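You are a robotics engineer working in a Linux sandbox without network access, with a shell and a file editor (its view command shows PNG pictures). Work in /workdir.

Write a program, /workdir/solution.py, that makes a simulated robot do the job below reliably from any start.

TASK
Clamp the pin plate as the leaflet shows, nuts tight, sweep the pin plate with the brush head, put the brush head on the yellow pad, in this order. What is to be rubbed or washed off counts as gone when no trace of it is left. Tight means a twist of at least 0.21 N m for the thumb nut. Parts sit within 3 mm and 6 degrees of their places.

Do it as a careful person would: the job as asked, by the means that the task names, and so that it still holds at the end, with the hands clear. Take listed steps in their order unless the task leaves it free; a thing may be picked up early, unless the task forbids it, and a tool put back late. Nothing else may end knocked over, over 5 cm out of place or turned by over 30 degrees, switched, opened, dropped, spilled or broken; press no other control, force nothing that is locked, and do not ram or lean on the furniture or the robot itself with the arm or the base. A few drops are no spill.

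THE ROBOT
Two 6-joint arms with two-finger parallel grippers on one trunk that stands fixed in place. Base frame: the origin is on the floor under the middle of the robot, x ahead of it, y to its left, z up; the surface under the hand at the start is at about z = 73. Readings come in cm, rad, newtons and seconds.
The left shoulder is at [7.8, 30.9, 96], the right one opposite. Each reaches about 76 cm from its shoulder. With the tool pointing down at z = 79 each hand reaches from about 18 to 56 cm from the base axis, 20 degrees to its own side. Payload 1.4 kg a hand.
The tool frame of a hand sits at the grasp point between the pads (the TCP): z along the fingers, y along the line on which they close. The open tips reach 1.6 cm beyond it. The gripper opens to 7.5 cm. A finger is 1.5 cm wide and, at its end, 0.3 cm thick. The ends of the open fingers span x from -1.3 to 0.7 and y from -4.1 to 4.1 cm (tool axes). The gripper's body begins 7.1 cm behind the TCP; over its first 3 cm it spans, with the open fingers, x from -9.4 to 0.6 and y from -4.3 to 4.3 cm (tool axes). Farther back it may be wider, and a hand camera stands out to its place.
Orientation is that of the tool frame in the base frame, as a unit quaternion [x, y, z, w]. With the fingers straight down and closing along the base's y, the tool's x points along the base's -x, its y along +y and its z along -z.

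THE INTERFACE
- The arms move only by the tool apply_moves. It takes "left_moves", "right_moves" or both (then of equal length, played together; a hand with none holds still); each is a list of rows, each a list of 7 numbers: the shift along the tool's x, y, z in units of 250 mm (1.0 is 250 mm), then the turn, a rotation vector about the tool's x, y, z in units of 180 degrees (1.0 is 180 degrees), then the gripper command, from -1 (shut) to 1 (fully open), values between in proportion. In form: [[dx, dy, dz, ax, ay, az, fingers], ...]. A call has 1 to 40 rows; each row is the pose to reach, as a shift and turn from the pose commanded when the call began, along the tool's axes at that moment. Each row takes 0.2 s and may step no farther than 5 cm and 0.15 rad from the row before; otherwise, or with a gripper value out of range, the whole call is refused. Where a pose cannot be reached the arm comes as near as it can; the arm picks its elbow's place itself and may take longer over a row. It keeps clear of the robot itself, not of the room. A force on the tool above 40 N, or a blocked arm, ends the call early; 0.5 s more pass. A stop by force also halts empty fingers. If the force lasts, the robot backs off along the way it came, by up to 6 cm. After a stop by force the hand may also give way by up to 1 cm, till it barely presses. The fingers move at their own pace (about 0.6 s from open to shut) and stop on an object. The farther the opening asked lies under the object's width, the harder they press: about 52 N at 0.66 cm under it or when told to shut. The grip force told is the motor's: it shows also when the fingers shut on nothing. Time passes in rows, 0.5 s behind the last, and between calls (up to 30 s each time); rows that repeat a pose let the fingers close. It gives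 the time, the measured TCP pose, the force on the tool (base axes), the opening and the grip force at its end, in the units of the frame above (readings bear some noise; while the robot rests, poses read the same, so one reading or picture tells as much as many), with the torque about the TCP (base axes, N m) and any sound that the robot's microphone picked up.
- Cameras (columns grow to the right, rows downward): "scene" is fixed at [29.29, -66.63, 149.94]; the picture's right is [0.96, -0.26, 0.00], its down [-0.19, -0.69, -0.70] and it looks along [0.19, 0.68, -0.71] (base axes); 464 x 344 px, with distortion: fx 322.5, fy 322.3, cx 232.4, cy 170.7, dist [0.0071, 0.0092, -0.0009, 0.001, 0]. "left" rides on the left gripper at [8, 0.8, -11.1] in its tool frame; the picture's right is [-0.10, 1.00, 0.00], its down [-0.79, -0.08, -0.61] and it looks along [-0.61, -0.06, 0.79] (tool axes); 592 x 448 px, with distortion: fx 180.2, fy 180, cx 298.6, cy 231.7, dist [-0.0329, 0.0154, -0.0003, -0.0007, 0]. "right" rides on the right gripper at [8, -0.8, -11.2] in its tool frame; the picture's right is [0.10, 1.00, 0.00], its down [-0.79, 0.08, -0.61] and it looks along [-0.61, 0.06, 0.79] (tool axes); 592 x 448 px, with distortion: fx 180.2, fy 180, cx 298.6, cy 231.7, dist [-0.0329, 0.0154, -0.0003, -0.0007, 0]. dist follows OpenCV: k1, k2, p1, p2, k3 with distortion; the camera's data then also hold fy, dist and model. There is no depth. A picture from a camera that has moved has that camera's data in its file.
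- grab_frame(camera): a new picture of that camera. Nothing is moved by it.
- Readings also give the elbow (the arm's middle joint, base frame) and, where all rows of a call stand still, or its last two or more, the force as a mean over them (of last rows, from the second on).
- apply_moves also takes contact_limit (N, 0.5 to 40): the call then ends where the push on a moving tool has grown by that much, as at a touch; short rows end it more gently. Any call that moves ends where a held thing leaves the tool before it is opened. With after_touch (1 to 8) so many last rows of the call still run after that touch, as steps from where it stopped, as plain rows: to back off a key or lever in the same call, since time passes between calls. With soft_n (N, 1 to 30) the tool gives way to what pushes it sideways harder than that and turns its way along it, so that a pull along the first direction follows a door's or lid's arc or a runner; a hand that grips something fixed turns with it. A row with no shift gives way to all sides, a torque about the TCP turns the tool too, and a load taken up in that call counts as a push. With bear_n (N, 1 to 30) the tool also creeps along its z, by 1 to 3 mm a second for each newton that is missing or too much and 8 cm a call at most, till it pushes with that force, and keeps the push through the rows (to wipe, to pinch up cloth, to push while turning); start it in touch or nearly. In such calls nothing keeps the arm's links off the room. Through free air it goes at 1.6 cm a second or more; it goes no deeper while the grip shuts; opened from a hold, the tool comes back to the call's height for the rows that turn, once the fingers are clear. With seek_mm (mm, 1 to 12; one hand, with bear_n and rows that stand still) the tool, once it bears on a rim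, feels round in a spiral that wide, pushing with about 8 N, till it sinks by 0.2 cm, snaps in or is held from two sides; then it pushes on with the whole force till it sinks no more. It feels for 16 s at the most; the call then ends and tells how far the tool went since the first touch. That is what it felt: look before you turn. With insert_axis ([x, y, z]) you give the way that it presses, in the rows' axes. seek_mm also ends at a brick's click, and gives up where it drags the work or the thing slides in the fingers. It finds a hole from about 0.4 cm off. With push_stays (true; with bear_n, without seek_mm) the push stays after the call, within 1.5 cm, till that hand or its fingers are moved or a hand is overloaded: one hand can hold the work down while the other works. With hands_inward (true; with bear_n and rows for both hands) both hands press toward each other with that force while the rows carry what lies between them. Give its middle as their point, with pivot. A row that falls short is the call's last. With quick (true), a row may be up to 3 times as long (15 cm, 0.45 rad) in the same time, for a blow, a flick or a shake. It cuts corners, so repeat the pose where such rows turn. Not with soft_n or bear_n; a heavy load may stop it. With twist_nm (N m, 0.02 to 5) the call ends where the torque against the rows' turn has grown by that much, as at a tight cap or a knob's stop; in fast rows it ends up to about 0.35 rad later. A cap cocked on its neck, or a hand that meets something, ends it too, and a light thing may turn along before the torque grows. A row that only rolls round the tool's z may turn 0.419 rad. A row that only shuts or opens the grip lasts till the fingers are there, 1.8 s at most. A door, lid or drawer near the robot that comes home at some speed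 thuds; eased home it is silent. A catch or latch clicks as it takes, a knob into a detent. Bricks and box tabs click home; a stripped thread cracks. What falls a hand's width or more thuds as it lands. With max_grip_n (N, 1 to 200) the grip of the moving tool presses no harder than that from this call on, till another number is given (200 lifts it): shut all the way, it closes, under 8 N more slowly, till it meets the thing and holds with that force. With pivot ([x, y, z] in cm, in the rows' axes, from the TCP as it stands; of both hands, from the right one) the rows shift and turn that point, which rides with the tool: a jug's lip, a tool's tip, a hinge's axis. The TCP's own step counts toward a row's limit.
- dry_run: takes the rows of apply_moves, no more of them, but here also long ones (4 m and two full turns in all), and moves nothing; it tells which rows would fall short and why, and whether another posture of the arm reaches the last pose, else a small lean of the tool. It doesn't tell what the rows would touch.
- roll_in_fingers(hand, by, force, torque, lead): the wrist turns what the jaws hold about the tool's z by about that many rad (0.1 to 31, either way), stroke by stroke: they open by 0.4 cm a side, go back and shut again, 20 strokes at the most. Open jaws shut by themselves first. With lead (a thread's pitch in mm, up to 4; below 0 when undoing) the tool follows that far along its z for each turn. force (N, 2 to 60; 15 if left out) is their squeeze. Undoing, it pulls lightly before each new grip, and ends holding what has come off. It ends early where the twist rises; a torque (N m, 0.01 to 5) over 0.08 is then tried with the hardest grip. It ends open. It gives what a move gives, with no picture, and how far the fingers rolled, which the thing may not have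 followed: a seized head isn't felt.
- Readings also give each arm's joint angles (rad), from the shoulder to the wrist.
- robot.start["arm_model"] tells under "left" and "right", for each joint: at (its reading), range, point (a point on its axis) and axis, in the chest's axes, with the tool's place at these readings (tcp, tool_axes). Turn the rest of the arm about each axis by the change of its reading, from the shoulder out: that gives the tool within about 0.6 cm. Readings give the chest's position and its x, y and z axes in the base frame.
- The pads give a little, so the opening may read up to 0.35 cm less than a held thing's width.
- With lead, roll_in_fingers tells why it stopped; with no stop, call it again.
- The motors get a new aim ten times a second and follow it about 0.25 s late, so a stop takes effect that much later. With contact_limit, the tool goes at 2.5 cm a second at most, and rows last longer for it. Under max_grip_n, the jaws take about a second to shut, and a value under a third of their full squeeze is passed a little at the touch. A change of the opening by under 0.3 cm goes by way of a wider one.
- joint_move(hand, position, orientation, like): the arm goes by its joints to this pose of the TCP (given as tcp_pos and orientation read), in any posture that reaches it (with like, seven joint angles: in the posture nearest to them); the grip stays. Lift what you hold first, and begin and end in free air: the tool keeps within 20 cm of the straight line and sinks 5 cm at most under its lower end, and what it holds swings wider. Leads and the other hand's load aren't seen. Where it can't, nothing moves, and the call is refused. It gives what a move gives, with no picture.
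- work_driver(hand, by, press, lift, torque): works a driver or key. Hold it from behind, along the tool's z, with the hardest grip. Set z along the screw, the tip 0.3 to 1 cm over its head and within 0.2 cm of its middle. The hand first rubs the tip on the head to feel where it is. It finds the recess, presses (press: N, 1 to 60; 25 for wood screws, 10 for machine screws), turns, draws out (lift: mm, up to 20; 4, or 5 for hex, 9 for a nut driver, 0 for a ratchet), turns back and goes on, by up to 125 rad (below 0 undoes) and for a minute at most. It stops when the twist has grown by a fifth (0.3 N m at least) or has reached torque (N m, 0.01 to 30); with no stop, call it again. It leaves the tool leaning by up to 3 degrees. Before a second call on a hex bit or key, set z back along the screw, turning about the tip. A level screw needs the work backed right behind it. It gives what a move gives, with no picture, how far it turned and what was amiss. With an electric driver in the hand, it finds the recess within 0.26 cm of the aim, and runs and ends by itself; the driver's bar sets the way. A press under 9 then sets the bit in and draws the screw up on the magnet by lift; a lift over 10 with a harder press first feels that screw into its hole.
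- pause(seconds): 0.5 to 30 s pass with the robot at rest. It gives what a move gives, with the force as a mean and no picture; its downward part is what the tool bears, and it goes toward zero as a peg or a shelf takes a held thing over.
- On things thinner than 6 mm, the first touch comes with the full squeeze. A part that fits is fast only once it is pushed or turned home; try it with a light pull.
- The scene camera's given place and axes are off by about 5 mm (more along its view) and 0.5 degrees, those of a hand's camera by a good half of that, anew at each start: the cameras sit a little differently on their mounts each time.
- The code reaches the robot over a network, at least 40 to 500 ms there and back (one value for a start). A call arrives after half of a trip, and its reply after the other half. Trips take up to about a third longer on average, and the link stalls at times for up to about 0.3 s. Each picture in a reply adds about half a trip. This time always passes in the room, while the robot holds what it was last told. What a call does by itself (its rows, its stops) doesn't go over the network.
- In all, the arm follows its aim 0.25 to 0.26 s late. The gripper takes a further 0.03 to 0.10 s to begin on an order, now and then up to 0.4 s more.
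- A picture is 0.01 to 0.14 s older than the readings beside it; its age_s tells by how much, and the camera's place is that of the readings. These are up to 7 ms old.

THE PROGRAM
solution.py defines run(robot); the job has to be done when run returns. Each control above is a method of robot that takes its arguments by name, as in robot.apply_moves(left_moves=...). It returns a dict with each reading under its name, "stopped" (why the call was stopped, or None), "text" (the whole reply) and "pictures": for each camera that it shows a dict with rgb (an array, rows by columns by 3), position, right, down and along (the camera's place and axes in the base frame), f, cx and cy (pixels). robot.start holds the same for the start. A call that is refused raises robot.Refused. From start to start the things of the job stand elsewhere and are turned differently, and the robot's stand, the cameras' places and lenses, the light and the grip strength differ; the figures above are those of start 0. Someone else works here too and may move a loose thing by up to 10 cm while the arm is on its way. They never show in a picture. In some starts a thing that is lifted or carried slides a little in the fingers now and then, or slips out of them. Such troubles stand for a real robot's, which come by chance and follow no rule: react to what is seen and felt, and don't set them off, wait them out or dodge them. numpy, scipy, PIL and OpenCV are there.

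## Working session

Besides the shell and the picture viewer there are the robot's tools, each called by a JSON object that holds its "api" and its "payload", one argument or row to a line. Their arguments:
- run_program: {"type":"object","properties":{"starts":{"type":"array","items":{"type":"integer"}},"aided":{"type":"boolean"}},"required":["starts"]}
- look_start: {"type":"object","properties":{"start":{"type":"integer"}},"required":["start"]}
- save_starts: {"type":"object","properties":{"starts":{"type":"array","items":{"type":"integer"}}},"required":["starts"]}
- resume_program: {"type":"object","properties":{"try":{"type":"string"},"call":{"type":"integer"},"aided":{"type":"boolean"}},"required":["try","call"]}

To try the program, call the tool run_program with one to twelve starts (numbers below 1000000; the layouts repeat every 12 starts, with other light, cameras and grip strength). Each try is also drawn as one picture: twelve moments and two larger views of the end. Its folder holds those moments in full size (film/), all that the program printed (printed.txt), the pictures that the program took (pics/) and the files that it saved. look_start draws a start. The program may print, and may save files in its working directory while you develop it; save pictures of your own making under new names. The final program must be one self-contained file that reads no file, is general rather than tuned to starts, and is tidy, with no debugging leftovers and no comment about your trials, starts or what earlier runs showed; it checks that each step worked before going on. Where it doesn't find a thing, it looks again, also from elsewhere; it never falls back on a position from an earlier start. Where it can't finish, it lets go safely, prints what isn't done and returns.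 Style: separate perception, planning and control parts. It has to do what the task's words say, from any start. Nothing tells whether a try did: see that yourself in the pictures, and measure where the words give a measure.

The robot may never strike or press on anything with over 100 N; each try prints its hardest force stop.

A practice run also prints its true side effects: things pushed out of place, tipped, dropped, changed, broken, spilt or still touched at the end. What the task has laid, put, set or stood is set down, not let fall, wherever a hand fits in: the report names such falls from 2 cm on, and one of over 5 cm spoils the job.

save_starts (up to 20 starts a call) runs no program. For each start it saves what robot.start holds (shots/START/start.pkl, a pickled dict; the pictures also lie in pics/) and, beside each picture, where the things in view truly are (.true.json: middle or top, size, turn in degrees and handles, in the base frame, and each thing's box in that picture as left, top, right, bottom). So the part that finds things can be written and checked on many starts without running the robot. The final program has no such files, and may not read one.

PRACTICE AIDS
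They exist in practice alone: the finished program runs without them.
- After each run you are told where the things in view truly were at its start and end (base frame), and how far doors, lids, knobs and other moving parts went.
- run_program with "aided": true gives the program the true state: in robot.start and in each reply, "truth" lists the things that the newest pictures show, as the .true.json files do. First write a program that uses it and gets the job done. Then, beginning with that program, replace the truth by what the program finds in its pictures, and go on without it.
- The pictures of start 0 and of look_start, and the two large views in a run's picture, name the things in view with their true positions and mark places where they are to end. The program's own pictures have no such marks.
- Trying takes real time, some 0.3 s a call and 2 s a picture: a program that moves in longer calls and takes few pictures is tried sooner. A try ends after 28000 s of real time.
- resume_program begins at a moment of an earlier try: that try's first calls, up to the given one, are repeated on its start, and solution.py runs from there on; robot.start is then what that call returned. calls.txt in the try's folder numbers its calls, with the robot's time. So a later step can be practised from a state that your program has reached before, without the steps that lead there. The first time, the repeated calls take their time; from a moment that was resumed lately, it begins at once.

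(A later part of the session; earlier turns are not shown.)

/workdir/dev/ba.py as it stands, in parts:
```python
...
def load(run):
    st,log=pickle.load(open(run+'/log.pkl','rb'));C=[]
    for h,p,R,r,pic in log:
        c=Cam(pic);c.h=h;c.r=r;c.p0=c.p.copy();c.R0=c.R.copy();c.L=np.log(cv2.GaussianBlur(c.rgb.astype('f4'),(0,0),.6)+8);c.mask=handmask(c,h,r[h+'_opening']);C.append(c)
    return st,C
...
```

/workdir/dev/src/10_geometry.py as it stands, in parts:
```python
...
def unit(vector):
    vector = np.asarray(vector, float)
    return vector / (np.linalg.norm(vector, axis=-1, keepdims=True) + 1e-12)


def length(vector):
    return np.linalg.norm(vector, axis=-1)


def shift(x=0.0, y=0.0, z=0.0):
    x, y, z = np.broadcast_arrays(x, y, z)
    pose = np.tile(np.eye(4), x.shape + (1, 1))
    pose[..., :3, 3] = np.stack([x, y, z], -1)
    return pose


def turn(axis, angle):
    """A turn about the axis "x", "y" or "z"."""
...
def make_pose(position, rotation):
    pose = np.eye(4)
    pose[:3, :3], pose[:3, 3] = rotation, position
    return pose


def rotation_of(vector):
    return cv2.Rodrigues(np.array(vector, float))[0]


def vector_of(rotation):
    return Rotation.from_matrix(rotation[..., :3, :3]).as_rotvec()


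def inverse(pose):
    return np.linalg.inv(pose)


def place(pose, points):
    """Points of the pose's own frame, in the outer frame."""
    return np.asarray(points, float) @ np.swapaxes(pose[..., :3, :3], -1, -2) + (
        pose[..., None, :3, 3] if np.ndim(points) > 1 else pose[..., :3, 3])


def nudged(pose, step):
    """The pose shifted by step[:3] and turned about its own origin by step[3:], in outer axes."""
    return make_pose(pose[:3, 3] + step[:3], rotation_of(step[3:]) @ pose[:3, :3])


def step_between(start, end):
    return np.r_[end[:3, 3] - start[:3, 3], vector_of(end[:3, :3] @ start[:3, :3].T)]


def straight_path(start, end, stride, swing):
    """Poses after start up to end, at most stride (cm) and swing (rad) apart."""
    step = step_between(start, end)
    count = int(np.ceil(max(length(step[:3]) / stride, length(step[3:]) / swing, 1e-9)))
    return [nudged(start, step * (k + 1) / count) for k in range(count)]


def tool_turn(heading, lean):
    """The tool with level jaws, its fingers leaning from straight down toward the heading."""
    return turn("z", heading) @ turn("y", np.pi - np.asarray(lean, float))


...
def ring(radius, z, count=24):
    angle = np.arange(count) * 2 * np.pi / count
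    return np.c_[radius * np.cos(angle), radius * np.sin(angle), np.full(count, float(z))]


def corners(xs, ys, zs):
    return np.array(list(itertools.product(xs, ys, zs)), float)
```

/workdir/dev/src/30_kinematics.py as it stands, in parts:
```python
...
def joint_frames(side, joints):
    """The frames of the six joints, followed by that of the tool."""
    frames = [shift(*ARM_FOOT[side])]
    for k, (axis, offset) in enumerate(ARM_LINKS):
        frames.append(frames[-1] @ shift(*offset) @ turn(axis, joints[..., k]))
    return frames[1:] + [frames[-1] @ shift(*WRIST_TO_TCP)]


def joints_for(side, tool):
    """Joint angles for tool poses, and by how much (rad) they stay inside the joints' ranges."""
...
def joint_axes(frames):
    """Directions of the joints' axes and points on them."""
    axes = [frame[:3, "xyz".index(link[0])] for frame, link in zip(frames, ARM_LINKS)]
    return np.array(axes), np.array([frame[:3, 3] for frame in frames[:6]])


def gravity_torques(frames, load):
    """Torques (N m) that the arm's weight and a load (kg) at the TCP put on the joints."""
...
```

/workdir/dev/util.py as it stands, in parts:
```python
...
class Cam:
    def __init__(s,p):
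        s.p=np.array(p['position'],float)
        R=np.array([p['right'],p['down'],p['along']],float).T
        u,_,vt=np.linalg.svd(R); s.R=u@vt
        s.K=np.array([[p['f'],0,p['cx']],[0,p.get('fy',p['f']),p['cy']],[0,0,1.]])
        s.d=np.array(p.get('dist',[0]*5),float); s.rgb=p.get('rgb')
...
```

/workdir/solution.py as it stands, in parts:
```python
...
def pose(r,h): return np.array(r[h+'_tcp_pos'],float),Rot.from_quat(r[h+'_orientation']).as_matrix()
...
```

```bash
cd /workdir/dev/src && cat > 20_bench.py <<'EOF'
# --------------------------------------------------------------------------------------
# What the workplace looks like. The bench frame has its origin on the table under the
# middle of the fixture base, x away from the robot and y along the base.
# --------------------------------------------------------------------------------------

COLOURS = {
    "mat": (62, 98, 108), "wood": (160, 128, 88), "steel": (140, 143, 142), "shade": (70, 78, 78),
    "white": (200, 202, 190), "pad": (200, 170, 30), "sheet": (48, 100, 68), "hole": (50, 50, 50),
    "ring": (190, 160, 70), "floor": (100, 98, 105), "tray": (70, 70, 72),
}
MAT_TOP, BASE_TOP, RACK_TOP = 0.8, 3.8, 2.1
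BUTTON_HOLES = [(1.5, 5.8), (-1.5, -5.8)]
PIN_HOLES = [(-1.5, 5.8), (1.5, -5.8)]
STOP_HOLES = [(3.9, 2.8), (3.9, -2.8)]
HEEL_HOLES = [(0.0, 13.4), (0.0, -13.4)]
STUDS = [(0.0, 10.2), (0.0, -10.2)]
STUD_RADIUS, STUD_TOP = 0.4, 10.0


@dataclass
class Patch:
    """A level rectangle (half: its two half sizes) or disc (half: its radius) of one colour."""
    colour: str
    around: str
    centre: tuple
    half: object
    top: float
    block: bool = False

    def covers(self, xy):
        offset = np.asarray(xy)[..., :2] - self.centre
        return length(offset) < self.half if np.isscalar(self.half) else (np.abs(offset) < self.half).all(-1)

    def rim(self):
        """Points on the rim and its outward normals there."""
        if np.isscalar(self.half):
            outward = ring(1.0, 0.0, 12)
            return (*self.centre, self.top) + self.half * outward, outward
        points, normals = [], []
        for axis, sign in itertools.product((0, 1), (-1, 1)):
            count = int(np.clip(2 * self.half[1 - axis] / 0.9, 0, 60))
            side = np.zeros((count, 3))
            side[:, axis] = sign * self.half[axis]
            side[:, 1 - axis] = np.linspace(-1, 1, count + 2)[1:-1] * self.half[1 - axis]
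            points.append(side + (*self.centre, self.top))
            normals.append(np.tile(sign * np.eye(3)[axis], (count, 1)))
        return np.vstack(points), np.vstack(normals)


TABLE = Patch("wood", "floor", (17.6, 0.0), (40.0, 70.0), 0.0)
SHEET = Patch("sheet", "wood", (9.45, -12.5), (10.0, 19.95), 0.0)
MAT = Patch("mat", "wood", (-2.53, 0.0), (15.97, 42.02), MAT_TOP - 0.1)
PAD = Patch("pad", "mat", (9.0, 34.5), (3.85, 5.1), MAT_TOP)
BASE = Patch("steel", "mat", (0.0, 0.0), (8.0, 15.2), BASE_TOP, True)
RACKS = [Patch("white", "mat", (-2.5, 29.0), (4.3, 7.3), RACK_TOP, True),
         Patch("white", "mat", (1.7, -23.5), (1.6, 4.1), RACK_TOP, True)]
RACK_HOLES = [(-2.5 + x, 29.0 + y) for x in (-3, 3) for y in (-6, 0, 6)]
POST_RACK_HOLES = [(1.7, -21.0), (1.7, -26.0)]
PATCHES = [
    TABLE, SHEET, MAT, PAD, Patch("white", "mat", (-17.3, 0.0), (0.75, 5.55), MAT_TOP), BASE, *RACKS,
    *[Patch("hole", "steel", (x, 0.0), (0.2, 14.5), BASE_TOP) for x in (-6, -3, 3, 6)],
    *[Patch("ring", "steel", xy, 0.93, BASE_TOP) for xy in PIN_HOLES],
    *[Patch("hole", "steel", xy, 0.34, BASE_TOP) for xy in BUTTON_HOLES + STOP_HOLES],
    *[Patch("hole", "steel", xy, 0.45, BASE_TOP) for xy in HEEL_HOLES],
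    *[Patch("hole", "white", xy, 0.38, RACK_TOP) for xy in RACK_HOLES],
    *[Patch("hole", "white", xy, 0.46, RACK_TOP) for xy in POST_RACK_HOLES],
]
BLOCKS = [patch for patch in PATCHES if patch.block]


def patch_at(xy):
    """Index of the uppermost patch at each place."""
    index = np.zeros(np.shape(xy)[:-1], int)
    for k, patch in enumerate(PATCHES):
        index[patch.covers(xy)] = k
    return index


def ground_height(xy):
    height = np.where(MAT.covers(xy), MAT_TOP, 0.0)
    for block in BLOCKS:
        height = np.where(block.covers(xy), block.top, height)
    return height


def bench_edges():
    """Edge points, outward normals, the colours inside and outside, and which edges top a wall."""
    rows = []
    for k, patch in enumerate(PATCHES):
        points, normals = patch.rim()
        keep = (patch_at(points - 0.1 * normals) == k) & ((patch is not TABLE) | (normals[:, 0] < 0))
        beyond = patch_at(points + 0.1 * normals)
        for point, normal, other in zip(points[keep], normals[keep], beyond[keep]):
            around = PATCHES[other].colour if PATCHES[other] is SHEET else patch.around
            rows.append((point, normal, COLOURS[patch.colour], COLOURS[around], patch.block))
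    return [np.array(column) for column in zip(*rows)]


BENCH_EDGES = bench_edges()

EOF
cat > 25_hand.py <<'EOF'
# The hand, as convex pieces in the tool frame.
FULL_OPENING = 7.5
CAMERA_MOUNT = {
    "left": make_pose((8.0, 0.8, -11.11), rotation_of(np.radians((-28.45, -31.40, 91.77)))),
    "right": make_pose((8.0, -0.8, -11.11), rotation_of(np.radians((-30.53, -27.76, 81.10)))),
}
FINGER = np.array([(0.7, 0, 1.6), (-1.0, 0, 1.6), (0.7, 0.3, 1.6), (-1.0, 0.3, 1.6),
                   (0.7, 0, -7.1), (0.7, 2.6, -7.1), (-9.4, 0, -7.1), (-9.4, 2.6, -7.1)], float)
HAND_BODY = [corners((-9.4, 0.6), (-4.3, 4.3), (-13.0, -7.1))]


def hand_pieces(opening):
    fingers = [(FINGER + (0, opening / 2, 0)) * (1, sign, 1) for sign in (-1, 1)]
    return fingers + HAND_BODY


EOF
cat > 40_view.py <<'EOF'
# --------------------------------------------------------------------------------------
# Perception: pictures, edges, and where the camera is on the bench.
# --------------------------------------------------------------------------------------

EDGE_NOISE = 0.5


class View:
    """One picture, with its lens and the camera's pose."""

    def __init__(self, picture, pose=None):
        self.image = cv2.GaussianBlur(np.asarray(picture["rgb"], np.float32), (0, 0), 0.5)
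        self.size = np.array(self.image.shape[1::-1])
        self.focal = np.array([picture["f"], picture.get("fy", picture["f"])])
        self.centre = np.array([picture["cx"], picture["cy"]])
        self.lens = picture.get("dist", (0.0,) * 5)
        axes = np.array([picture["right"], picture["down"], picture["along"]], float).T
        self.pose = make_pose(picture["position"], axes) if pose is None else pose
        self.covered = np.zeros(self.image.shape[:2], np.uint8)

    @property
    def eye(self):
        return self.pose[:3, 3]

    def project(self, points):
        """Pixels of points; those behind the camera land far outside the picture."""
        local = (points - self.eye) @ self.pose[:3, :3]
        flat = local[..., :2] / np.maximum(local[..., 2:], 0.05)
        flat /= np.maximum(length(flat)[..., None] / 6, 1)
        x, y = flat[..., 0], flat[..., 1]
        k1, k2, p1, p2, _ = self.lens
        r2 = np.minimum(x * x + y * y, 6.0)
        gain = 1 + k1 * r2 + k2 * r2 * r2
        bent = [x * gain + 2 * p1 * x * y + p2 * (r2 + 2 * x * x),
                y * gain + 2 * p2 * x * y + p1 * (r2 + 2 * y * y)]
        return np.stack(bent, -1) * self.focal + self.centre

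    def sample(self, image, pixels, mode=cv2.INTER_LINEAR):
        flat = np.asarray(pixels, np.float32).reshape(-1, 2)
        padded = np.zeros(((len(flat) // 1024 + 1) * 1024, 2), np.float32)
        padded[:len(flat)] = flat
        values = cv2.remap(image, padded.reshape(-1, 1024, 2), None, mode, borderMode=cv2.BORDER_REPLICATE)
        return values.reshape(len(padded), -1)[:len(flat)].reshape(np.shape(pixels)[:-1] + image.shape[2:])

    def mask(self, pieces, margin):
        """The pixels that convex pieces cover, widened by a margin."""
        mask = np.zeros(self.image.shape[:2], np.uint8)
        for piece in pieces:
            if ((piece - self.eye) @ self.pose[:3, 2]).max() > 0.5:
                hull = cv2.convexHull(self.project(piece).astype(np.float32))
                cv2.fillConvexPoly(mask, np.round(hull * 8).astype(np.int32), 1, shift=3)
        return cv2.dilate(mask, np.ones((2 * margin + 1,) * 2, np.uint8))

    def shows(self, points, covered):
        """Which points lie in the picture, outside a mask, and not behind the base or a rack."""
        pixels = self.project(points)
        seen = ((pixels > 2) & (pixels < self.size - 3)).all(-1)
        seen &= self.sample(covered, pixels, cv2.INTER_NEAREST) == 0
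        toward = self.eye - points + 1e-9
        for block in BLOCKS:
            low = (np.r_[np.subtract(block.centre, block.half) + 0.05, 0] - points) / toward
            high = (np.r_[np.add(block.centre, block.half) - 0.05, block.top - 0.05] - points) / toward
            enter, leave = np.minimum(low, high).max(-1), np.maximum(low, high).min(-1)
            seen &= (enter > leave) | (leave < 0) | (enter > 1)
        return seen

    def gradients(self, points, normals):
        """How far each point's pixel moves along its normal for each cm that the point moves."""
        moved = self.project(points[:, None] + 0.001 * np.eye(3)) - self.project(points)[:, None]
        return (moved * normals[:, None]).sum(-1) / 0.001


@dataclass
class Edges:
    """Model points, each matched with an edge in a view."""
    view: View
    points: np.ndarray
    normals: np.ndarray
    pixels: np.ndarray
    sought: int

    def misses(self, points):
        return ((self.pixels - self.view.project(points)) * self.normals).sum(1)

    def equations(self, points, origin, width):
        """Robust normal equations for a step (shift, turn about origin) of the points."""
        misses = self.misses(points)
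        slopes = self.view.gradients(points, self.normals)
        slopes = np.c_[slopes, np.cross(points - origin, slopes)]
        weights = 1 / (1 + (misses / width) ** 2) ** 2 / max(EDGE_NOISE, width / 2) ** 2
        return slopes.T @ (slopes * weights[:, None]), slopes.T @ (weights * misses)


def find_edges(view, image, points, normals, mix, reach, least):
    """Looks along each normal for the steepest fall of image * mix, which is 1 across a full edge."""
    pixels = view.project(points)
    steps = np.arange(-reach - 1, reach + 1.1, 0.5)
    across = normals[:, ::-1] * (1, -1)
    grid = (pixels[:, None, None] + steps[:, None, None] * normals[:, None, None]
            + np.array([-0.8, 0.0, 0.8])[:, None] * across[:, None, None])
    values = view.sample(image, grid, cv2.INTER_CUBIC).reshape(grid.shape[:3] + (mix.shape[1],))
    profile = (values.mean(2) * mix[:, None]).sum(2)
    fall, steps = profile[:, :-2] - profile[:, 2:], steps[1:-1]
    best = np.argmax(fall[:, 1:-1] * np.exp(-0.5 * (steps[1:-1] / reach) ** 2), 1) + 1
    before, peak, after = (fall[np.arange(len(fall)), best + k] for k in (-1, 0, 1))
    offset = steps[best] + 0.25 * np.clip((before - after) / np.minimum(before - 2 * peak + after, -1e-6), -1, 1)
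    found = (peak > least) & (peak >= before) & (peak >= after)
    return Edges(view, points[found], normals[found], (pixels + offset[:, None] * normals)[found], len(points))


def colour_mix(inside, outside):
    """Channel weights that tell two colours apart, relying more on hue than on brightness."""
    level = (inside + outside) / 2 + 10.0
    contrast = (inside - outside) / level
    mix = contrast - 0.7 * contrast.mean(-1, keepdims=True)
    return mix / level / ((mix * contrast).sum(-1, keepdims=True) + 1e-3)


def image_normals(view, points, tangents):
    along = unit(view.project(points + 0.01 * tangents) - view.project(points))
    return along[:, ::-1] * (-1, 1)


def match_bench(view, reach):
    points, outward, inside, outside, walled = BENCH_EDGES
    wall_seen = walled & (((view.eye - points) * outward).sum(1) > 0)
    outside = np.where(wall_seen[:, None], COLOURS["shade"], outside)
    use = view.shows(points, view.covered)
    if reach > 4:
        use &= inside.sum(1) != sum(COLOURS["hole"])
    normals = image_normals(view, points[use], np.cross(UP, outward[use]))
    return find_edges(view, view.image, points[use], normals, colour_mix(inside[use], outside[use]), reach, 0.08)


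def track_bench(view, expected, spread, reaches):
    """Moves the view's pose till the bench's edges fit. Returns the share that fit and their information."""
    prior = np.linalg.inv(spread)
    for reach in reaches:
        edges = match_bench(view, reach)
        for width in 0.6 * reach / np.array([1.0, 1.5, 2.0]):
            information, pull = edges.equations(edges.points, view.eye, max(width, 0.5))
            step = np.linalg.solve(information + prior, prior @ step_between(view.pose, expected) - pull)
            view.pose = nudged(view.pose, step)
    fitting = (np.abs(edges.misses(edges.points)) < 1).sum()
    return fitting / max(edges.sought, 100), information


def locate_bench(views):
    """The bench frame in the robot's frame, from the blue and yellow hues of views placed in the latter."""
    def hue(colour):
        return np.clip(np.log((colour[..., 2] + 8.0) / (colour[..., 0] + 8.0)), -0.9, 0.7).astype(np.float32)

    def grid(xs, ys):
        return np.stack(np.meshgrid(np.arange(*xs, 0.5), np.arange(*ys, 0.5), indexing="ij"), -1)

    cells = grid((10, 90), (-80, 80))
    cells = np.dstack([cells, np.full(cells.shape[:2], TABLE_HEIGHT + MAT_TOP)])
    hues = np.array([hue(np.array(COLOURS[patch.colour])) for patch in PATCHES])
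    best = (-np.inf, None)
    overheads = []
    for view in views:
        pixels = view.project(cells)
        seen = ((pixels > 0) & (pixels < view.size - 1)).all(-1) & (view.sample(view.covered, pixels) == 0)
        seen_hue = hue(view.sample(view.image, pixels))
        overheads.append((seen_hue - np.mean(seen_hue[seen])) * seen)
    overhead = np.sum(overheads, 0).astype(np.float32)
    for yaw in np.radians(np.arange(-30, 31, 2)):
        model = hues[patch_at(grid((-22, 22), (-48, 48)) @ turn("z", yaw)[:2, :2])]
        _, score, _, (column, row) = cv2.minMaxLoc(cv2.matchTemplate(overhead, model, cv2.TM_CCOEFF_NORMED))
        if score > best[0]:
            best = (score, shift(*(cells[row, column, :2] + (22, 48)), TABLE_HEIGHT) @ turn("z", yaw))
    return best[1]


class ArmModel:
    """A Kalman filter for where an arm truly is on the bench, given what its motors read.

    It holds the base's place, the joints' zero errors, their sag under load, what is left over
    near the last posture seen, and the camera's place on its mount.
    """

    BASE, ZERO, SAG, NEAR, MOUNT = (slice(6 * k, 6 * k + 6) for k in range(5))
    NEAR_SPREAD = np.radians([0.06, 0.06, 0.08, 0.12, 0.15, 0.15])

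    def __init__(self, side, bench):
        self.side, self.base, self.load = side, inverse(bench), 0.0
        self.anchor = np.zeros(6)
        self.state = np.zeros(30)
        self.state[self.SAG] = np.radians([0, 0.04, 0.15, 0.6, 1.7, 0])
        self.spread = np.diag(np.r_[1.5, 1.5, 0.7, 0.015, 0.015, 0.03, [0.03] * 6,
                                    np.radians([0.01, 0.1, 0.2, 0.5, 0.8, 0.01]), self.NEAR_SPREAD,
                                    [0.2] * 3, [0.008] * 3] ** 2)

    def nearness(self, joints):
        return np.exp(-0.5 * np.sum((joints - self.anchor) ** 2) / 0.45 ** 2)

    def frames(self, reading):
        """The true joint and tool frames on the bench for a reading of the tool's pose."""
        joints = joints_for(self.side, reading)[0]
        torques = gravity_torques(joint_frames(self.side, joints), self.load)
        joints = (joints + self.state[self.ZERO] + self.state[self.SAG] * torques
                  + self.state[self.NEAR] * self.nearness(joints))
        return [self.placed_base() @ frame for frame in joint_frames(self.side, joints)], torques

    def placed_base(self):
        foot = shift(*ARM_FOOT[self.side])
        return nudged(self.base @ foot, self.state[self.BASE]) @ inverse(foot)

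    def tool(self, reading):
        return self.frames(reading)[0][6]

    def mount(self):
        return nudged(CAMERA_MOUNT[self.side], self.state[self.MOUNT])

    def rough_map(self, reading):
        """A rigid map from the bench frame to readings that is exact at one reading."""
        return reading @ inverse(self.tool(reading))

    def reading_for(self, tool):
        reading = inverse(self.placed_base()) @ tool
        for _ in range(3):
            reading = self.rough_map(reading) @ tool
        return reading

    def expect(self, reading):
        """The camera's pose at a reading, its covariance, and its slopes by the state."""
        joints = joints_for(self.side, reading)[0]
        kept = np.ones(30)
        kept[self.NEAR] = self.nearness(joints)
        self.anchor, self.state = joints, self.state * kept
        self.spread *= np.outer(kept, kept)
        self.spread[self.NEAR, self.NEAR] += np.diag((1.1 - kept[self.NEAR] ** 2) * self.NEAR_SPREAD ** 2)
        frames, torques = self.frames(reading)
        camera = frames[6] @ self.mount()
        axes, points = joint_axes(frames)
        by_joint = np.r_[np.cross(axes, camera[:3, 3] - points).T, axes.T]
        by_base = np.eye(6)
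        by_base[:3, 3:] = np.cross(np.eye(3), camera[:3, 3] - points[0]).T
        slopes = np.c_[by_base, by_joint, by_joint * torques, by_joint, np.kron(np.eye(2), frames[6][:3, :3])]
        return camera, slopes @ self.spread @ slopes.T, slopes

    def learn(self, slopes, step, information):
        """Takes in a fitted step of a quantity with these slopes, and the information behind the fit."""
        spread = slopes @ self.spread @ slopes.T
        gain = self.spread @ slopes.T
        self.state = self.state + gain @ np.linalg.solve(spread, step)
        self.spread = self.spread - gain @ information @ np.linalg.solve(np.eye(6) + spread @ information, gain.T)
        self.spread = (self.spread + self.spread.T) / 2

    def register(self, view, reading):
        """Gives the view its true pose and learns from it. Tells whether the bench was recognised."""
        expected, spread, slopes = self.expect(reading)
        doubt = 2.5 * view.focal[0] * np.sqrt(np.trace(spread[:3, :3]) / 20 ** 2 + np.trace(spread[3:, 3:]))
        tries = [(np.zeros(6), min(doubt, 20))] + [(np.zeros(6), 20)]
        tries += [(np.r_[0, 0, 0, 0.06 * sign * axis], 14) for axis in np.eye(3) for sign in (-1, 1)]
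        best = (0.0, expected, None)
        for start, reach in tries:
            view.pose = nudged(expected, start)
            reaches = [r for r in (20, 14, 9, 6) if r <= reach] + [4, 2.5, 1.5]
            share, information = track_bench(view, expected, spread, reaches)
            best = max(best, (share, view.pose, information), key=lambda entry: entry[0])
            if best[0] > 0.6:
                break
        view.share = best[0]
        if best[0] < 0.4:
            view.pose = expected
            return False
        view.pose = best[1]
        self.learn(slopes, step_between(expected, view.pose), best[2])
        return True


EOF
sed -i 's/^MAT_TOP, BASE_TOP, RACK_TOP = 0.8, 3.8, 2.1/TABLE_HEIGHT = 73.0\nMAT_TOP, BASE_TOP, RACK_TOP = 0.8, 3.8, 2.1/' 20_bench.py
cd ..; cat > mk.sh <<'EOF'
#!/bin/bash
# usage: mk.sh [experiment.py]  -> builds dev/lib.py and solution.py
cd /workdir/dev
cat src/[0-9]*.py > lib.py
if [ -n "$1" ]; then cat lib.py dbg.py "$1" > ../solution.py; fi
EOF
chmod +x mk.sh; ./mk.sh
cat > t.py <<'EOF'
from lib import *
from util import start
import pickle,time
np.set_printoptions(precision=2,suppress=True,linewidth=170)
def reading(r,h): return make_pose(r[h+'_tcp_pos'],Rotation.from_quat(r[h+'_orientation']).as_matrix())
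def handview(pic,h,op):
    v=View(pic,CAMERA_MOUNT[h]); v.covered=v.mask(hand_pieces(op),3); v.pose=View(pic).pose; return v
for s in range(24):
    st=start(s);t=time.time()
    vs=[View(st['pictures']['scene'])]+[handview(st['pictures'][h],h,7.5) for h in SIDES]
    B=locate_bench(vs);t1=time.time()
    out=[]
    for h,v in zip(SIDES,vs[1:]):
        m=ArmModel(h,B);ok=m.register(v,reading(st,h));out.append((ok,round(float(v.share),2)))
    print(s,B[:2,3],np.degrees(vector_of(B)[2]).round(1),out,round(t1-t,2),round(time.time()-t1,2))
st,log=pickle.load(open('../runs/006_start10/log.pkl','rb'))
M={h:ArmModel(h,shift(47.3,2,73)) for h in SIDES}
for h,p,R,r,pic in log:
    v=handview(pic,h,r[h+'_opening']);T=reading(r,h);e=M[h].tool(T)@M[h].mount();t=time.time()
    M[h].register(v,T);d=step_between(e,v.pose);print(h,round(v.share,2),d[:3]*10,np.degrees(d[3:]),round(time.time()-t,2))
for h in SIDES: print(M[h].state.reshape(5,6)*[[1,1,1,57,57,57],[57]*6,[57]*6,[57]*6,[1,1,1,57,57,57]])
EOF
OMP_NUM_THREADS=1 python t.py
```

```text
0 [46.   3.5] 0.0 [(True, 0.7), (True, 0.75)] 0.44 0.1
1 [47.   2.5] 0.0 [(True, 0.81), (True, 0.82)] 0.42 0.1
2 [47.  2.] 0.0 [(True, 0.84), (True, 0.87)] 0.42 0.1
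3 [46.5 -2.5] 0.0 [(True, 0.84), (True, 0.85)] 0.41 0.11
4 [47.5  1.5] 0.0 [(True, 0.79), (True, 0.83)] 0.41 0.1
5 [46.5  3. ] 0.0 [(True, 0.74), (True, 0.8)] 0.41 0.1
6 [47.5 -2.5] 0.0 [(True, 0.84), (True, 0.83)] 0.4 0.1
7 [47.  -2.5] 0.0 [(True, 0.87), (True, 0.81)] 0.4 0.11
8 [47.  -6.5] 0.0 [(True, 0.81), (True, 0.87)] 0.4 0.1
9 [47.   0.5] 0.0 [(True, 0.89), (True, 0.71)] 0.41 0.1
10 [46.5  2.5] 0.0 [(True, 0.81), (True, 0.81)] 0.41 0.11
11 [46.5  3.5] 0.0 [(True, 0.84), (True, 0.82)] 0.41 0.1
12 [46.5  3.5] 0.0 [(True, 0.66), (True, 0.86)] 0.41 0.1
13 [46.5  1.5] 0.0 [(True, 0.74), (True, 0.83)] 0.51 0.1
14 [47.  1.] 0.0 [(True, 0.89), (True, 0.82)] 0.4 0.09
15 [46.5 -2.5] 0.0 [(True, 0.84), (True, 0.85)] 0.39 0.1
16 [48.   1.5] 0.0 [(True, 0.85), (True, 0.85)] 0.41 0.1
17 [46.5  1.5] 0.0 [(True, 0.79), (True, 0.84)] 0.39 0.1
18 [47.5 -3. ] 0.0 [(True, 0.83), (True, 0.78)] 0.4 0.11
19 [47. -3.] 0.0 [(True, 0.84), (True, 0.82)] 0.4 0.11
20 [47.5 -6.5] 0.0 [(True, 0.86), (True, 0.81)] 0.4 0.11
21 [47.5  0. ] 0.0 [(True, 0.86), (True, 0.82)] 0.41 0.11
22 [46.5  2.5] 0.0 [(True, 0.78), (True, 0.86)] 0.41 0.1
23 [47.  2.] 0.0 [(True, 0.77), (True, 0.85)] 0.42 0.1
right 0.74 [-0.27  2.26  5.29] [-1.08 -1.16 -0.53] 0.04
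right 0.83 [-1.58  0.33 -1.81] [-0.18 -1.13  0.25] 0.04
right 0.77 [-0.32  0.69  0.7 ] [-0.2   0.13 -0.09] 0.02
right 0.79 [ 0.95  0.68 -0.2 ] [ 0.01 -0.03 -0.  ] 0.02
right 0.8 [ 0.09  0.58 -0.23] [-0.03 -0.04 -0.04] 0.02
right 0.81 [-0.27  0.3   0.31] [0.11 0.08 0.08] 0.02
right 0.85 [ 0.25 -0.24  0.11] [-0.09  0.04 -0.17] 0.02
right 0.81 [ 0.34  0.22 -0.14] [0.04 0.02 0.1 ] 0.02
right 0.86 [ 0.81 -1.35 -0.14] [ 0.24 -0.05 -0.15] 0.02
right 0.85 [ 0.22  0.37 -0.17] [0.05 0.02 0.22] 0.02
right 0.86 [ 0.26 -0.15 -0.39] [-0.01  0.06 -0.08] 0.02
right 0.79 [ 0.95 -0.43  0.19] [-0.01  0.   -0.1 ] 0.02
right 0.79 [ 0.27  0.25 -0.43] [ 0.04  0.01 -0.01] 0.02
right 0.8 [ 0.24 -0.29 -0.27] [ 0.05 -0.06 -0.05] 0.02
right 0.85 [-0.07  0.45 -0.48] [ 0.16 -0.1  -0.09] 0.02
right 0.82 [ 0.03  0.44 -0.69] [-0.08 -0.03  0.15] 0.02
right 0.8 [-0.49  0.58  0.39] [0.08 0.1  0.13] 0.02
right 0.8 [ 0.19  0.85 -0.49] [ 0.04 -0.01  0.07] 0.02
right 0.77 [-0.21 -0.65  0.11] [-0.15  0.12 -0.13] 0.01
right 0.82 [0.18 0.48 0.31] [ 0.02 -0.04  0.08] 0.02
right 0.83 [-0.04 -0.22  0.07] [-0.08 -0.03 -0.04] 0.01
right 0.8 [ 0.22 -0.55  0.36] [-0.07 -0.04 -0.  ] 0.02
right 0.8 [ 0.13  0.21 -0.09] [ 0.15  0.04 -0.01] 0.02
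right 0.77 [ 0.16 -0.43 -0.1 ] [ 0.06  0.01 -0.04] 0.02
right 0.86 [-0.45  0.84 -0.16] [-0.    0.05  0.18] 0.01
right 0.85 [-0.19 -0.04 -0.09] [-0.06  0.08 -0.06] 0.02
right 0.84 [-0.39  0.32 -0.  ] [0.13 0.12 0.2 ] 0.02
right 0.8 [ 0.31 -0.54 -0.18] [-0.11  0.   -0.35] 0.02
right 0.65 [ 0.19 -0.53  0.07] [-0.13 -0.04 -0.1 ] 0.01
right 0.81 [ 0.37 -0.39 -0.71] [ 0.05  0.05 -0.09] 0.02
left 0.81 [2.62 3.61 3.74] [-0.21  1.41  1.61] 0.04
left 0.84 [ 0.94  0.51 -1.12] [ 0.25 -0.29 -0.04] 0.03
left 0.71 [1.83 0.33 1.05] [-0.21 -0.34 -0.1 ] 0.02
left 0.83 [-1.3  -0.17 -0.19] [-0.03 -0.14 -0.25] 0.02
left 0.78 [-0.33 -1.11 -0.27] [-0.22 -0.21  0.11] 0.02
left 0.83 [-0.   -1.18  0.31] [ 0.04 -0.04 -0.03] 0.02
left 0.81 [ 0.66 -1.35 -0.2 ] [-0.2  -0.14 -0.21] 0.02
left 0.81 [-0.22  0.15 -0.24] [ 0.05 -0.07 -0.04] 0.02
left 0.7 [ 1.31 -0.3  -0.02] [-0.12 -0.18  0.26] 0.01
left 0.76 [ 0.61  0.12 -0.25] [ 0.12 -0.11  0.03] 0.01
left 0.73 [-0.8  -0.76 -0.1 ] [-0.1   0.17 -0.21] 0.01
left 0.86 [0.27 0.47 0.24] [ 0.03 -0.07  0.25] 0.02
left 0.77 [ 0.19 -0.11  0.08] [-0.13 -0.02 -0.2 ] 0.02
left 0.82 [-0.16 -0.29  0.15] [ 0.04 -0.03 -0.06] 0.02
left 0.62 [-0.26 -0.18  0.75] [ 0.03  0.03 -0.06] 0.01
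left 0.85 [-0.41 -0.51  0.11] [ 0.08  0.05 -0.05] 0.02
left 0.83 [ 0.12  0.55 -0.06] [0.06 0.06 0.06] 0.02
left 0.8 [ 0.64  0.54 -0.1 ] [ 0.03 -0.14  0.05] 0.02
left 0.83 [-0.18 -0.58 -0.13] [ 0.   -0.06 -0.15] 0.02
left 0.82 [-0.21 -0.08 -0.06] [-0.04 -0.08  0.26] 0.01
left 0.56 [ 0.38 -0.35 -0.5 ] [-0.01 -0.04 -0.01] 0.12
left 0.67 [-0.01 -0.62 -0.11] [ 0.05 -0.08 -0.08] 0.01
left 0.77 [0.28 0.66 0.4 ] [ 0.05 -0.04  0.2 ] 0.02
left 0.83 [ 0.32 -0.09 -0.33] [-0.06  0.02  0.09] 0.02
left 0.82 [-0.02  0.11  0.19] [ 0.01  0.01 -0.05] 0.02
left 0.85 [ 0.4   0.36 -0.25] [ 0.06 -0.06  0.1 ] 0.01
left 0.81 [-0.67 -0.66  0.6 ] [ 0.06 -0.03 -0.16] 0.01
left 0.82 [-0.33  0.04 -0.12] [-0.01  0.13  0.08] 0.02
left 0.85 [-0.15  0.72  0.52] [ 0.13 -0.01  0.11] 0.02
left 0.82 [ 0.21  0.35 -0.3 ] [-0.04  0.08  0.06] 0.02
[[ 0.73  0.04 -0.18  0.12 -0.75  0.16]
 [ 0.07  0.11  0.24  1.29  0.5  -1.49]
 [ 0.    0.04  0.04  0.61  1.04  0.  ]
 [ 0.1   0.04 -0.01  0.03  0.03 -0.02]
 [ 0.01  0.06  0.06  0.   -0.08 -0.19]]
[[-0.02  0.01 -0.24 -0.06 -0.74  0.13]
 [ 0.25  0.16 -0.01 -0.27  1.2   0.85]
 [ 0.    0.02  0.05  0.41  1.27 -0.  ]
 [-0.07  0.06  0.02 -0.06 -0.05  0.02]
 [ 0.1   0.04  0.03 -0.19 -0.04  0.  ]]
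```

```bash
cd /workdir/dev/src && cat > 70_arm.py <<'EOF'
# --------------------------------------------------------------------------------------
# Control: one arm, moved in bench coordinates.
# --------------------------------------------------------------------------------------

class Arm:
    """Moves a hand to true places on the bench, and takes pictures with its camera."""

    SHAKE = np.outer([8, 8, -6, -6, 5, 5, -4, -4, 3, 3, -2, -2], [0.6, 1, -1, 1.3, 1.3, 1.3]) / 1000

    def __init__(self, robot, side, bench):
        self.robot, self.side = robot, side
        self.model = ArmModel(side, bench)
        self.take(robot.start)
        self.command, self.grip = self.reading, 1.0

    def take(self, reply):
        side = self.side
        self.reply = reply
        self.reading = make_pose(reply[side + "_tcp_pos"], Rotation.from_quat(reply[side + "_orientation"]).as_matrix())
        self.opening = reply[side + "_opening"]
        self.force = np.array(reply[side + "_force"], float)

    @property
    def tool(self):
        return self.model.tool(self.reading)

    def send(self, readings, grips=None, **options):
        """Plays rows given as readings to reach. Tells whether all of them ran."""
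        grips = np.broadcast_to(self.grip if grips is None else grips, len(readings))
        for first in range(0, len(readings), 40):
            steps = inverse(self.command) @ np.array(readings[first:first + 40])
            rows = np.c_[steps[:, :3, 3] / 25, vector_of(steps) / np.pi, grips[first:first + 40]]
            self.take(self.robot.apply_moves(**{self.side + "_moves": rows.tolist()}, **options))
            self.command, self.grip = self.command @ steps[-1], float(rows[-1, 6])
            if self.reply["stopped"]:
                self.command = self.reading
                return False
        return True

    def rows_through(self, poses, stride=4.0, swing=0.14):
        """Readings along straight lines from the present command through true tool poses."""
        readings = [self.command]
        for pose in poses:
            readings += straight_path(readings[-1], self.model.reading_for(pose), stride, swing)
        return readings[1:]

    def move(self, *poses, opening=None, stride=4.0, **options):
        grip = None if opening is None else 2 * opening / FULL_OPENING - 1
        return self.send(self.rows_through(poses, stride), grip, **options)

    def register(self, picture):
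        view = View(picture, self.model.mount())
        view.covered = view.mask(hand_pieces(self.opening), 3)
        view.side, view.opening = self.side, self.opening
        view.known = self.model.register(view, self.reading)
        view.tool = view.pose @ inverse(self.model.mount())
        return view

    def look(self):
        return self.register(self.robot.grab_frame(camera=self.side)["pictures"][self.side])


def first_bench_pose(start):
    views = [View(start["pictures"]["scene"])]
    for side in SIDES:
        view = View(start["pictures"][side], CAMERA_MOUNT[side])
        view.covered = view.mask(hand_pieces(start[side + "_opening"]), 3)
        view.pose = View(start["pictures"][side]).pose
        views.append(view)
    return locate_bench(views)


EOF
cd ..; cat > dbg.py <<'EOF'
import pickle, time
np.set_printoptions(precision=2,suppress=True,linewidth=170)
LOG=[]
D=np.radians
def TP(x,y,z,heading=0,lean=0): return shift(x,y,z)@tool_turn(D(heading),D(lean))
def keep(view,**kw):
    LOG.append(dict(pose=view.pose,tool=view.tool,side=view.side,opening=view.opening,pic=view.raw,share=view.share,**kw))
_reg=Arm.register
def _register(self,picture):
    v=_reg(self,picture); v.raw=picture; keep(v,reading=self.reading,time=self.reply['time'],truth=self.reply.get('truth'),mount=self.model.mount(),tag=getattr(self,'tag','')); return v
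Arm.register=_register
def dump(**kw): pickle.dump(dict(log=LOG,**kw),open('log.pkl','wb'))
def setup(robot):
    B=first_bench_pose(robot.start)
    arms={h:Arm(robot,h,B) for h in SIDES}
    for h in SIDES: arms[h].register(robot.start['pictures'][h])
    return arms,B
def slack(arm,T): return joints_for(arm.side,arm.model.reading_for(T))[1]
def bench_true(B): return shift(47.3,2.0+5*round((B[1,3]-2)/5),73)
EOF
cat > e1.py <<'EOF'
def run(robot):
    arms,B=setup(robot);L,R=arms['left'],arms['right']
    def go(a,T,op=None):
        s=slack(a,T)
        if s<.03: print('unreachable',a.side,T[:3,3],s); return False
        ok=a.move(T,opening=op); print(a.side,ok,step_between(T,a.tool)); return True
    go(R,TP(-10,-14,22,10,0));R.look()
    go(L,TP(-10,30,24,-30,10));L.look()
    go(L,TP(-12,14,17,-80,35));L.look()
    for T,op in [(TP(-10,-8,16,0,0),7.5),(TP(-10,-8,16,0,0),0),(TP(-10,-4,16,90,20),7.5),(TP(-10,-4,16,90,50),3),(TP(-10,-4,16,45,20),7.5),(TP(-8,-8,16,0,40),7.5),(TP(-14,-10,16,-50,0),7.5),(TP(-14,-10,16,-90,0),7.5),(TP(-14,-8,14,0,-20),2)]:
        if go(R,T,op): R.send([R.command]*3);R.look();L.look()
    go(R,TP(-10,-4,16,0,0),7.5);R.look()
    for T in [TP(-14,14,17,-70,45),TP(-4,12,18,-100,30),TP(-18,8,20,-50,20),TP(-12,14,28,-80,10)]:
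        if go(L,T): L.look()
    dump()
EOF
./mk.sh e1.py; OMP_NUM_THREADS=1 python -c "
exec(open('../solution.py').read())
for h,Ts in (('left',[TP(-10,30,24,-30,10),TP(-12,14,17,-80,35),TP(-14,14,17,-70,45),TP(-4,12,18,-100,30),TP(-18,8,20,-50,20),TP(-12,14,28,-80,10)]),('right',[TP(-10,-8,16,0,0),TP(-10,-4,16,90,20),TP(-10,-4,16,90,50),TP(-10,-4,16,45,20),TP(-8,-8,16,0,40),TP(-14,-10,16,-50,0),TP(-14,-10,16,-90,0),TP(-14,-8,14,0,-20)])):
    for T in Ts: print(h,joints_for(h,shift(47.3,2,73)@T))
"
```

```text
left (array([0.04, 0.16, 1.67, 1.16, 0.09, 0.56]), np.float64(0.37089330295767153))
left (array([-0.28,  0.07,  2.12,  0.66,  0.54,  1.03]), np.float64(0.8682782830751063))
left (array([-0.24, -0.13,  2.38,  0.38,  0.63,  0.82]), np.float64(0.6687689530663512))
left (array([-0.29,  0.49,  1.49,  1.09,  0.52,  1.43]), np.float64(0.440021699534755))
left (array([-0.7 ,  0.  ,  2.02,  0.77,  0.06,  0.16]), np.float64(0.7554809322393334))
left (array([-0.48,  0.21,  1.45,  1.37,  0.14,  0.91]), np.float64(0.15931931268227806))
right (array([0.59, 0.66, 1.31, 1.18, 0.  , 0.59]), np.float64(0.3544349874598878))
right (array([ 0.7 ,  0.5 ,  1.54,  0.87, -0.26, -0.84]), np.float64(0.6616990827893019))
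right (array([ 0.52,  0.31,  1.99,  0.31, -0.73, -0.84]), np.float64(0.8048472065558282))
right (array([ 0.73,  0.45,  1.62,  0.72, -0.02, -0.05]), np.float64(0.8141296343797806))
right (array([0.75, 0.25, 1.99, 0.34, 0.45, 0.62]), np.float64(1.0557750043611038))
right (array([0.55, 0.36, 1.76, 1.02, 0.  , 1.43]), np.float64(0.5073200350110116))
right (array([0.57, 0.26, 1.9 , 0.99, 0.  , 2.14]), np.float64(-0.09342866347051526))
right (array([ 0.57,  0.84,  1.18,  1.41, -0.19,  0.55]), np.float64(0.11664404597129652))
```

{"api": "run_program", "payload": {
  "starts": [4],
  "aided": true
}}

```text
start 4: the program ran to its end; ended at 40 s after 48 calls; force stops 0; side effects: none; picture: runs/009_start4/film.png
truly, at the start (base frame, cm): locating pin middle [60.5, 11.3, 75.6], turned 172.0 degrees; locating pin middle [65.7, 18.2, 74.8], turned 68.0 degrees; rest button middle [58.5, 15.9, 75.0], turned -71.0 degrees; rest button middle [51.0, 43.3, 75.0], turned -36.0 degrees; stop pin middle [40.9, 42.7, 75.7], turned -35.0 degrees; stop pin middle [59.1, -0.2, 75.7], turned -124.0 degrees; pin plate middle [56.5, -24.8, 74.7], turned -90.0 degrees; heel post middle [48.1, -27.4, 76.3], turned -95.0 degrees; buffer sleeve middle [66.1, -8.7, 74.3], turned 121.0 degrees; strap clamp middle [43.1, -20.4, 74.4], turned 90.0 degrees; thick washer middle [37.4, -19.0, 74.8], turned -90.0 degrees; heel post middle [65.1, -27.1, 75.5], turned -54.0 degrees; buffer sleeve middle [48.8, -39.1, 75.1], turned 120.0 degrees; strap clamp middle [43.1, -33.1, 74.4], turned -90.0 degrees; thick washer middle [37.4, -24.5, 74.8], turned -90.0 degrees; thumb nut middle [37.4, -30.0, 74.6], turned -90.0 degrees
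truly, at the end (base frame, cm): locating pin middle [60.5, 11.3, 75.6], turned 172.0 degrees; locating pin middle [65.7, 18.2, 74.8], turned 68.0 degrees; rest button middle [58.5, 15.9, 75.0], turned -71.0 degrees; rest button middle [51.0, 43.3, 75.0], turned -36.0 degrees; stop pin middle [40.9, 42.7, 75.7], turned -35.0 degrees; stop pin middle [59.1, -0.2, 75.7], turned -124.0 degrees; pin plate middle [56.5, -24.8, 74.7], turned -90.0 degrees; heel post middle [48.1, -27.4, 76.3], turned -95.0 degrees; buffer sleeve middle [66.1, -8.7, 74.3], turned 121.0 degrees; strap clamp middle [43.1, -20.4, 74.4], turned 90.0 degrees; thick washer middle [37.4, -19.0, 74.8], turned -90.0 degrees; heel post middle [65.1, -27.1, 75.5], turned -54.0 degrees; buffer sleeve middle [48.8, -39.1, 75.1], turned 120.0 degrees; strap clamp middle [43.1, -33.1, 74.4], turned -90.0 degrees; thick washer middle [37.4, -24.5, 74.8], turned -90.0 degrees; thumb nut middle [37.4, -30.0, 74.6], turned -90.0 degrees
right True [ 0.1  -0.09 -0.07  0.   -0.   -0.  ]
left True [-0.21 -0.12  0.13  0.    0.    0.  ]
left True [-0.01  0.2   0.08  0.01  0.    0.  ]
right True [ 0.05 -0.06 -0.    0.   -0.    0.  ]
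right True [-0.01 -0.01 -0.15  0.    0.01  0.  ]
right True [ 0.03 -0.16 -0.06 -0.01  0.   -0.01]
right True [ 0.12 -0.11 -0.12 -0.01 -0.   -0.  ]
right True [ 0.07  0.05  0.03  0.01 -0.01  0.01]
right True [-0.03  0.02 -0.06 -0.    0.01  0.01]
right True [ 0.1  -0.02  0.09 -0.   -0.01  0.  ]
unreachable right [-14. -10.  16.] -0.12056699072567456
right True [ 0.13  0.04  0.07 -0.   -0.01 -0.  ]
right True [-0.06 -0.07  0.01  0.01  0.    0.  ]
left True [-0.01  0.19 -0.09  0.01  0.   -0.  ]
left True [ 0.07 -0.15  0.1  -0.01  0.    0.  ]
left True [-0.07 -0.2   0.03 -0.   -0.   -0.01]
left True [ 0.01  0.01 -0.05 -0.   -0.01  0.  ]
```

```bash
cd /workdir/dev; cat > vis.py <<'EOF'
from lib import *
import pickle,glob,time,sys
np.set_printoptions(precision=2,suppress=True,linewidth=170)
D=np.radians
def loadlog(run):
    d=pickle.load(open(glob.glob(f'/workdir/runs/{run}*')[0]+'/log.pkl','rb'));V=[]
    for e in d['log']:
        v=View(e['pic'],e['pose']);v.__dict__.update({k:x for k,x in e.items() if k!='pose'});v.rgb=e['pic']['rgb'];V.append(v)
    return V,d
def crop(v,centre,half,s=4,pieces=(),pts=(),gamma=1.0,text=None,flip=True):
    """centre: 3D point or pixel"""
    c=v.project(np.array(centre,float)) if len(centre)==3 else np.array(centre,float)
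    hw,hh=(half,half) if np.isscalar(half) else half
    sg=-1 if flip else 1
    M=np.array([[sg*s,0,hw*s-sg*s*c[0]],[0,sg*s,hh*s-sg*s*c[1]]],float)
    im=cv2.warpAffine(np.ascontiguousarray(v.rgb[...,::-1]),M,(int(2*hw*s),int(2*hh*s)),flags=cv2.INTER_CUBIC)
    if gamma!=1: im=(255*(im/255.)**gamma).astype('u1')
    f=lambda P:(v.project(np.array(P,float))@M[:,:2].T+M[:,2])
    for p in pieces:
        if ((p-v.eye)@v.pose[:3,2]).max()<.5: continue
        h=cv2.convexHull(f(p).astype('f4'));cv2.polylines(im,[np.round(h*8).astype('i4')],True,(255,0,255),1,cv2.LINE_AA,3)
    for p in (f(pts) if len(pts) else []): cv2.circle(im,tuple(np.clip(np.round(p*8),-9999,99999).astype(int).tolist()),8,(0,255,255),-1,cv2.LINE_AA,3)
    if text: cv2.putText(im,str(text),(3,14),0,.5,(0,0,0),3);cv2.putText(im,str(text),(3,14),0,.5,(255,255,255),1)
    return im
def sheet(ims,cols,name='a'):
    ims=list(ims);h=max(i.shape[0] for i in ims);w=max(i.shape[1] for i in ims)
    ims=[cv2.copyMakeBorder(i,0,h-i.shape[0],0,w-i.shape[1],0) for i in ims]
    while len(ims)%cols: ims.append(ims[0]*0)
    cv2.imwrite(f'/workdir/pics/{name}.png',np.vstack([np.hstack(ims[i:i+cols]) for i in range(0,len(ims),cols)]))
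EOF
cat > t.py <<'EOF'
from vis import *
V,d=loadlog('009');ims=[];R=None
for i,v in enumerate(V):
    if v.side=='right':R=v
    elif i>4:
        ims.append(crop(v,place(R.tool,(-2,0,-8)),(100,100),2,[place(R.tool,p) for p in hand_pieces(R.opening)],gamma=.6,text=f'{i} {v.share:.2f} {R.share:.2f}'))
sheet(ims,4)
EOF
OMP_NUM_THREADS=1 python t.py
```

```text
(no output)
```

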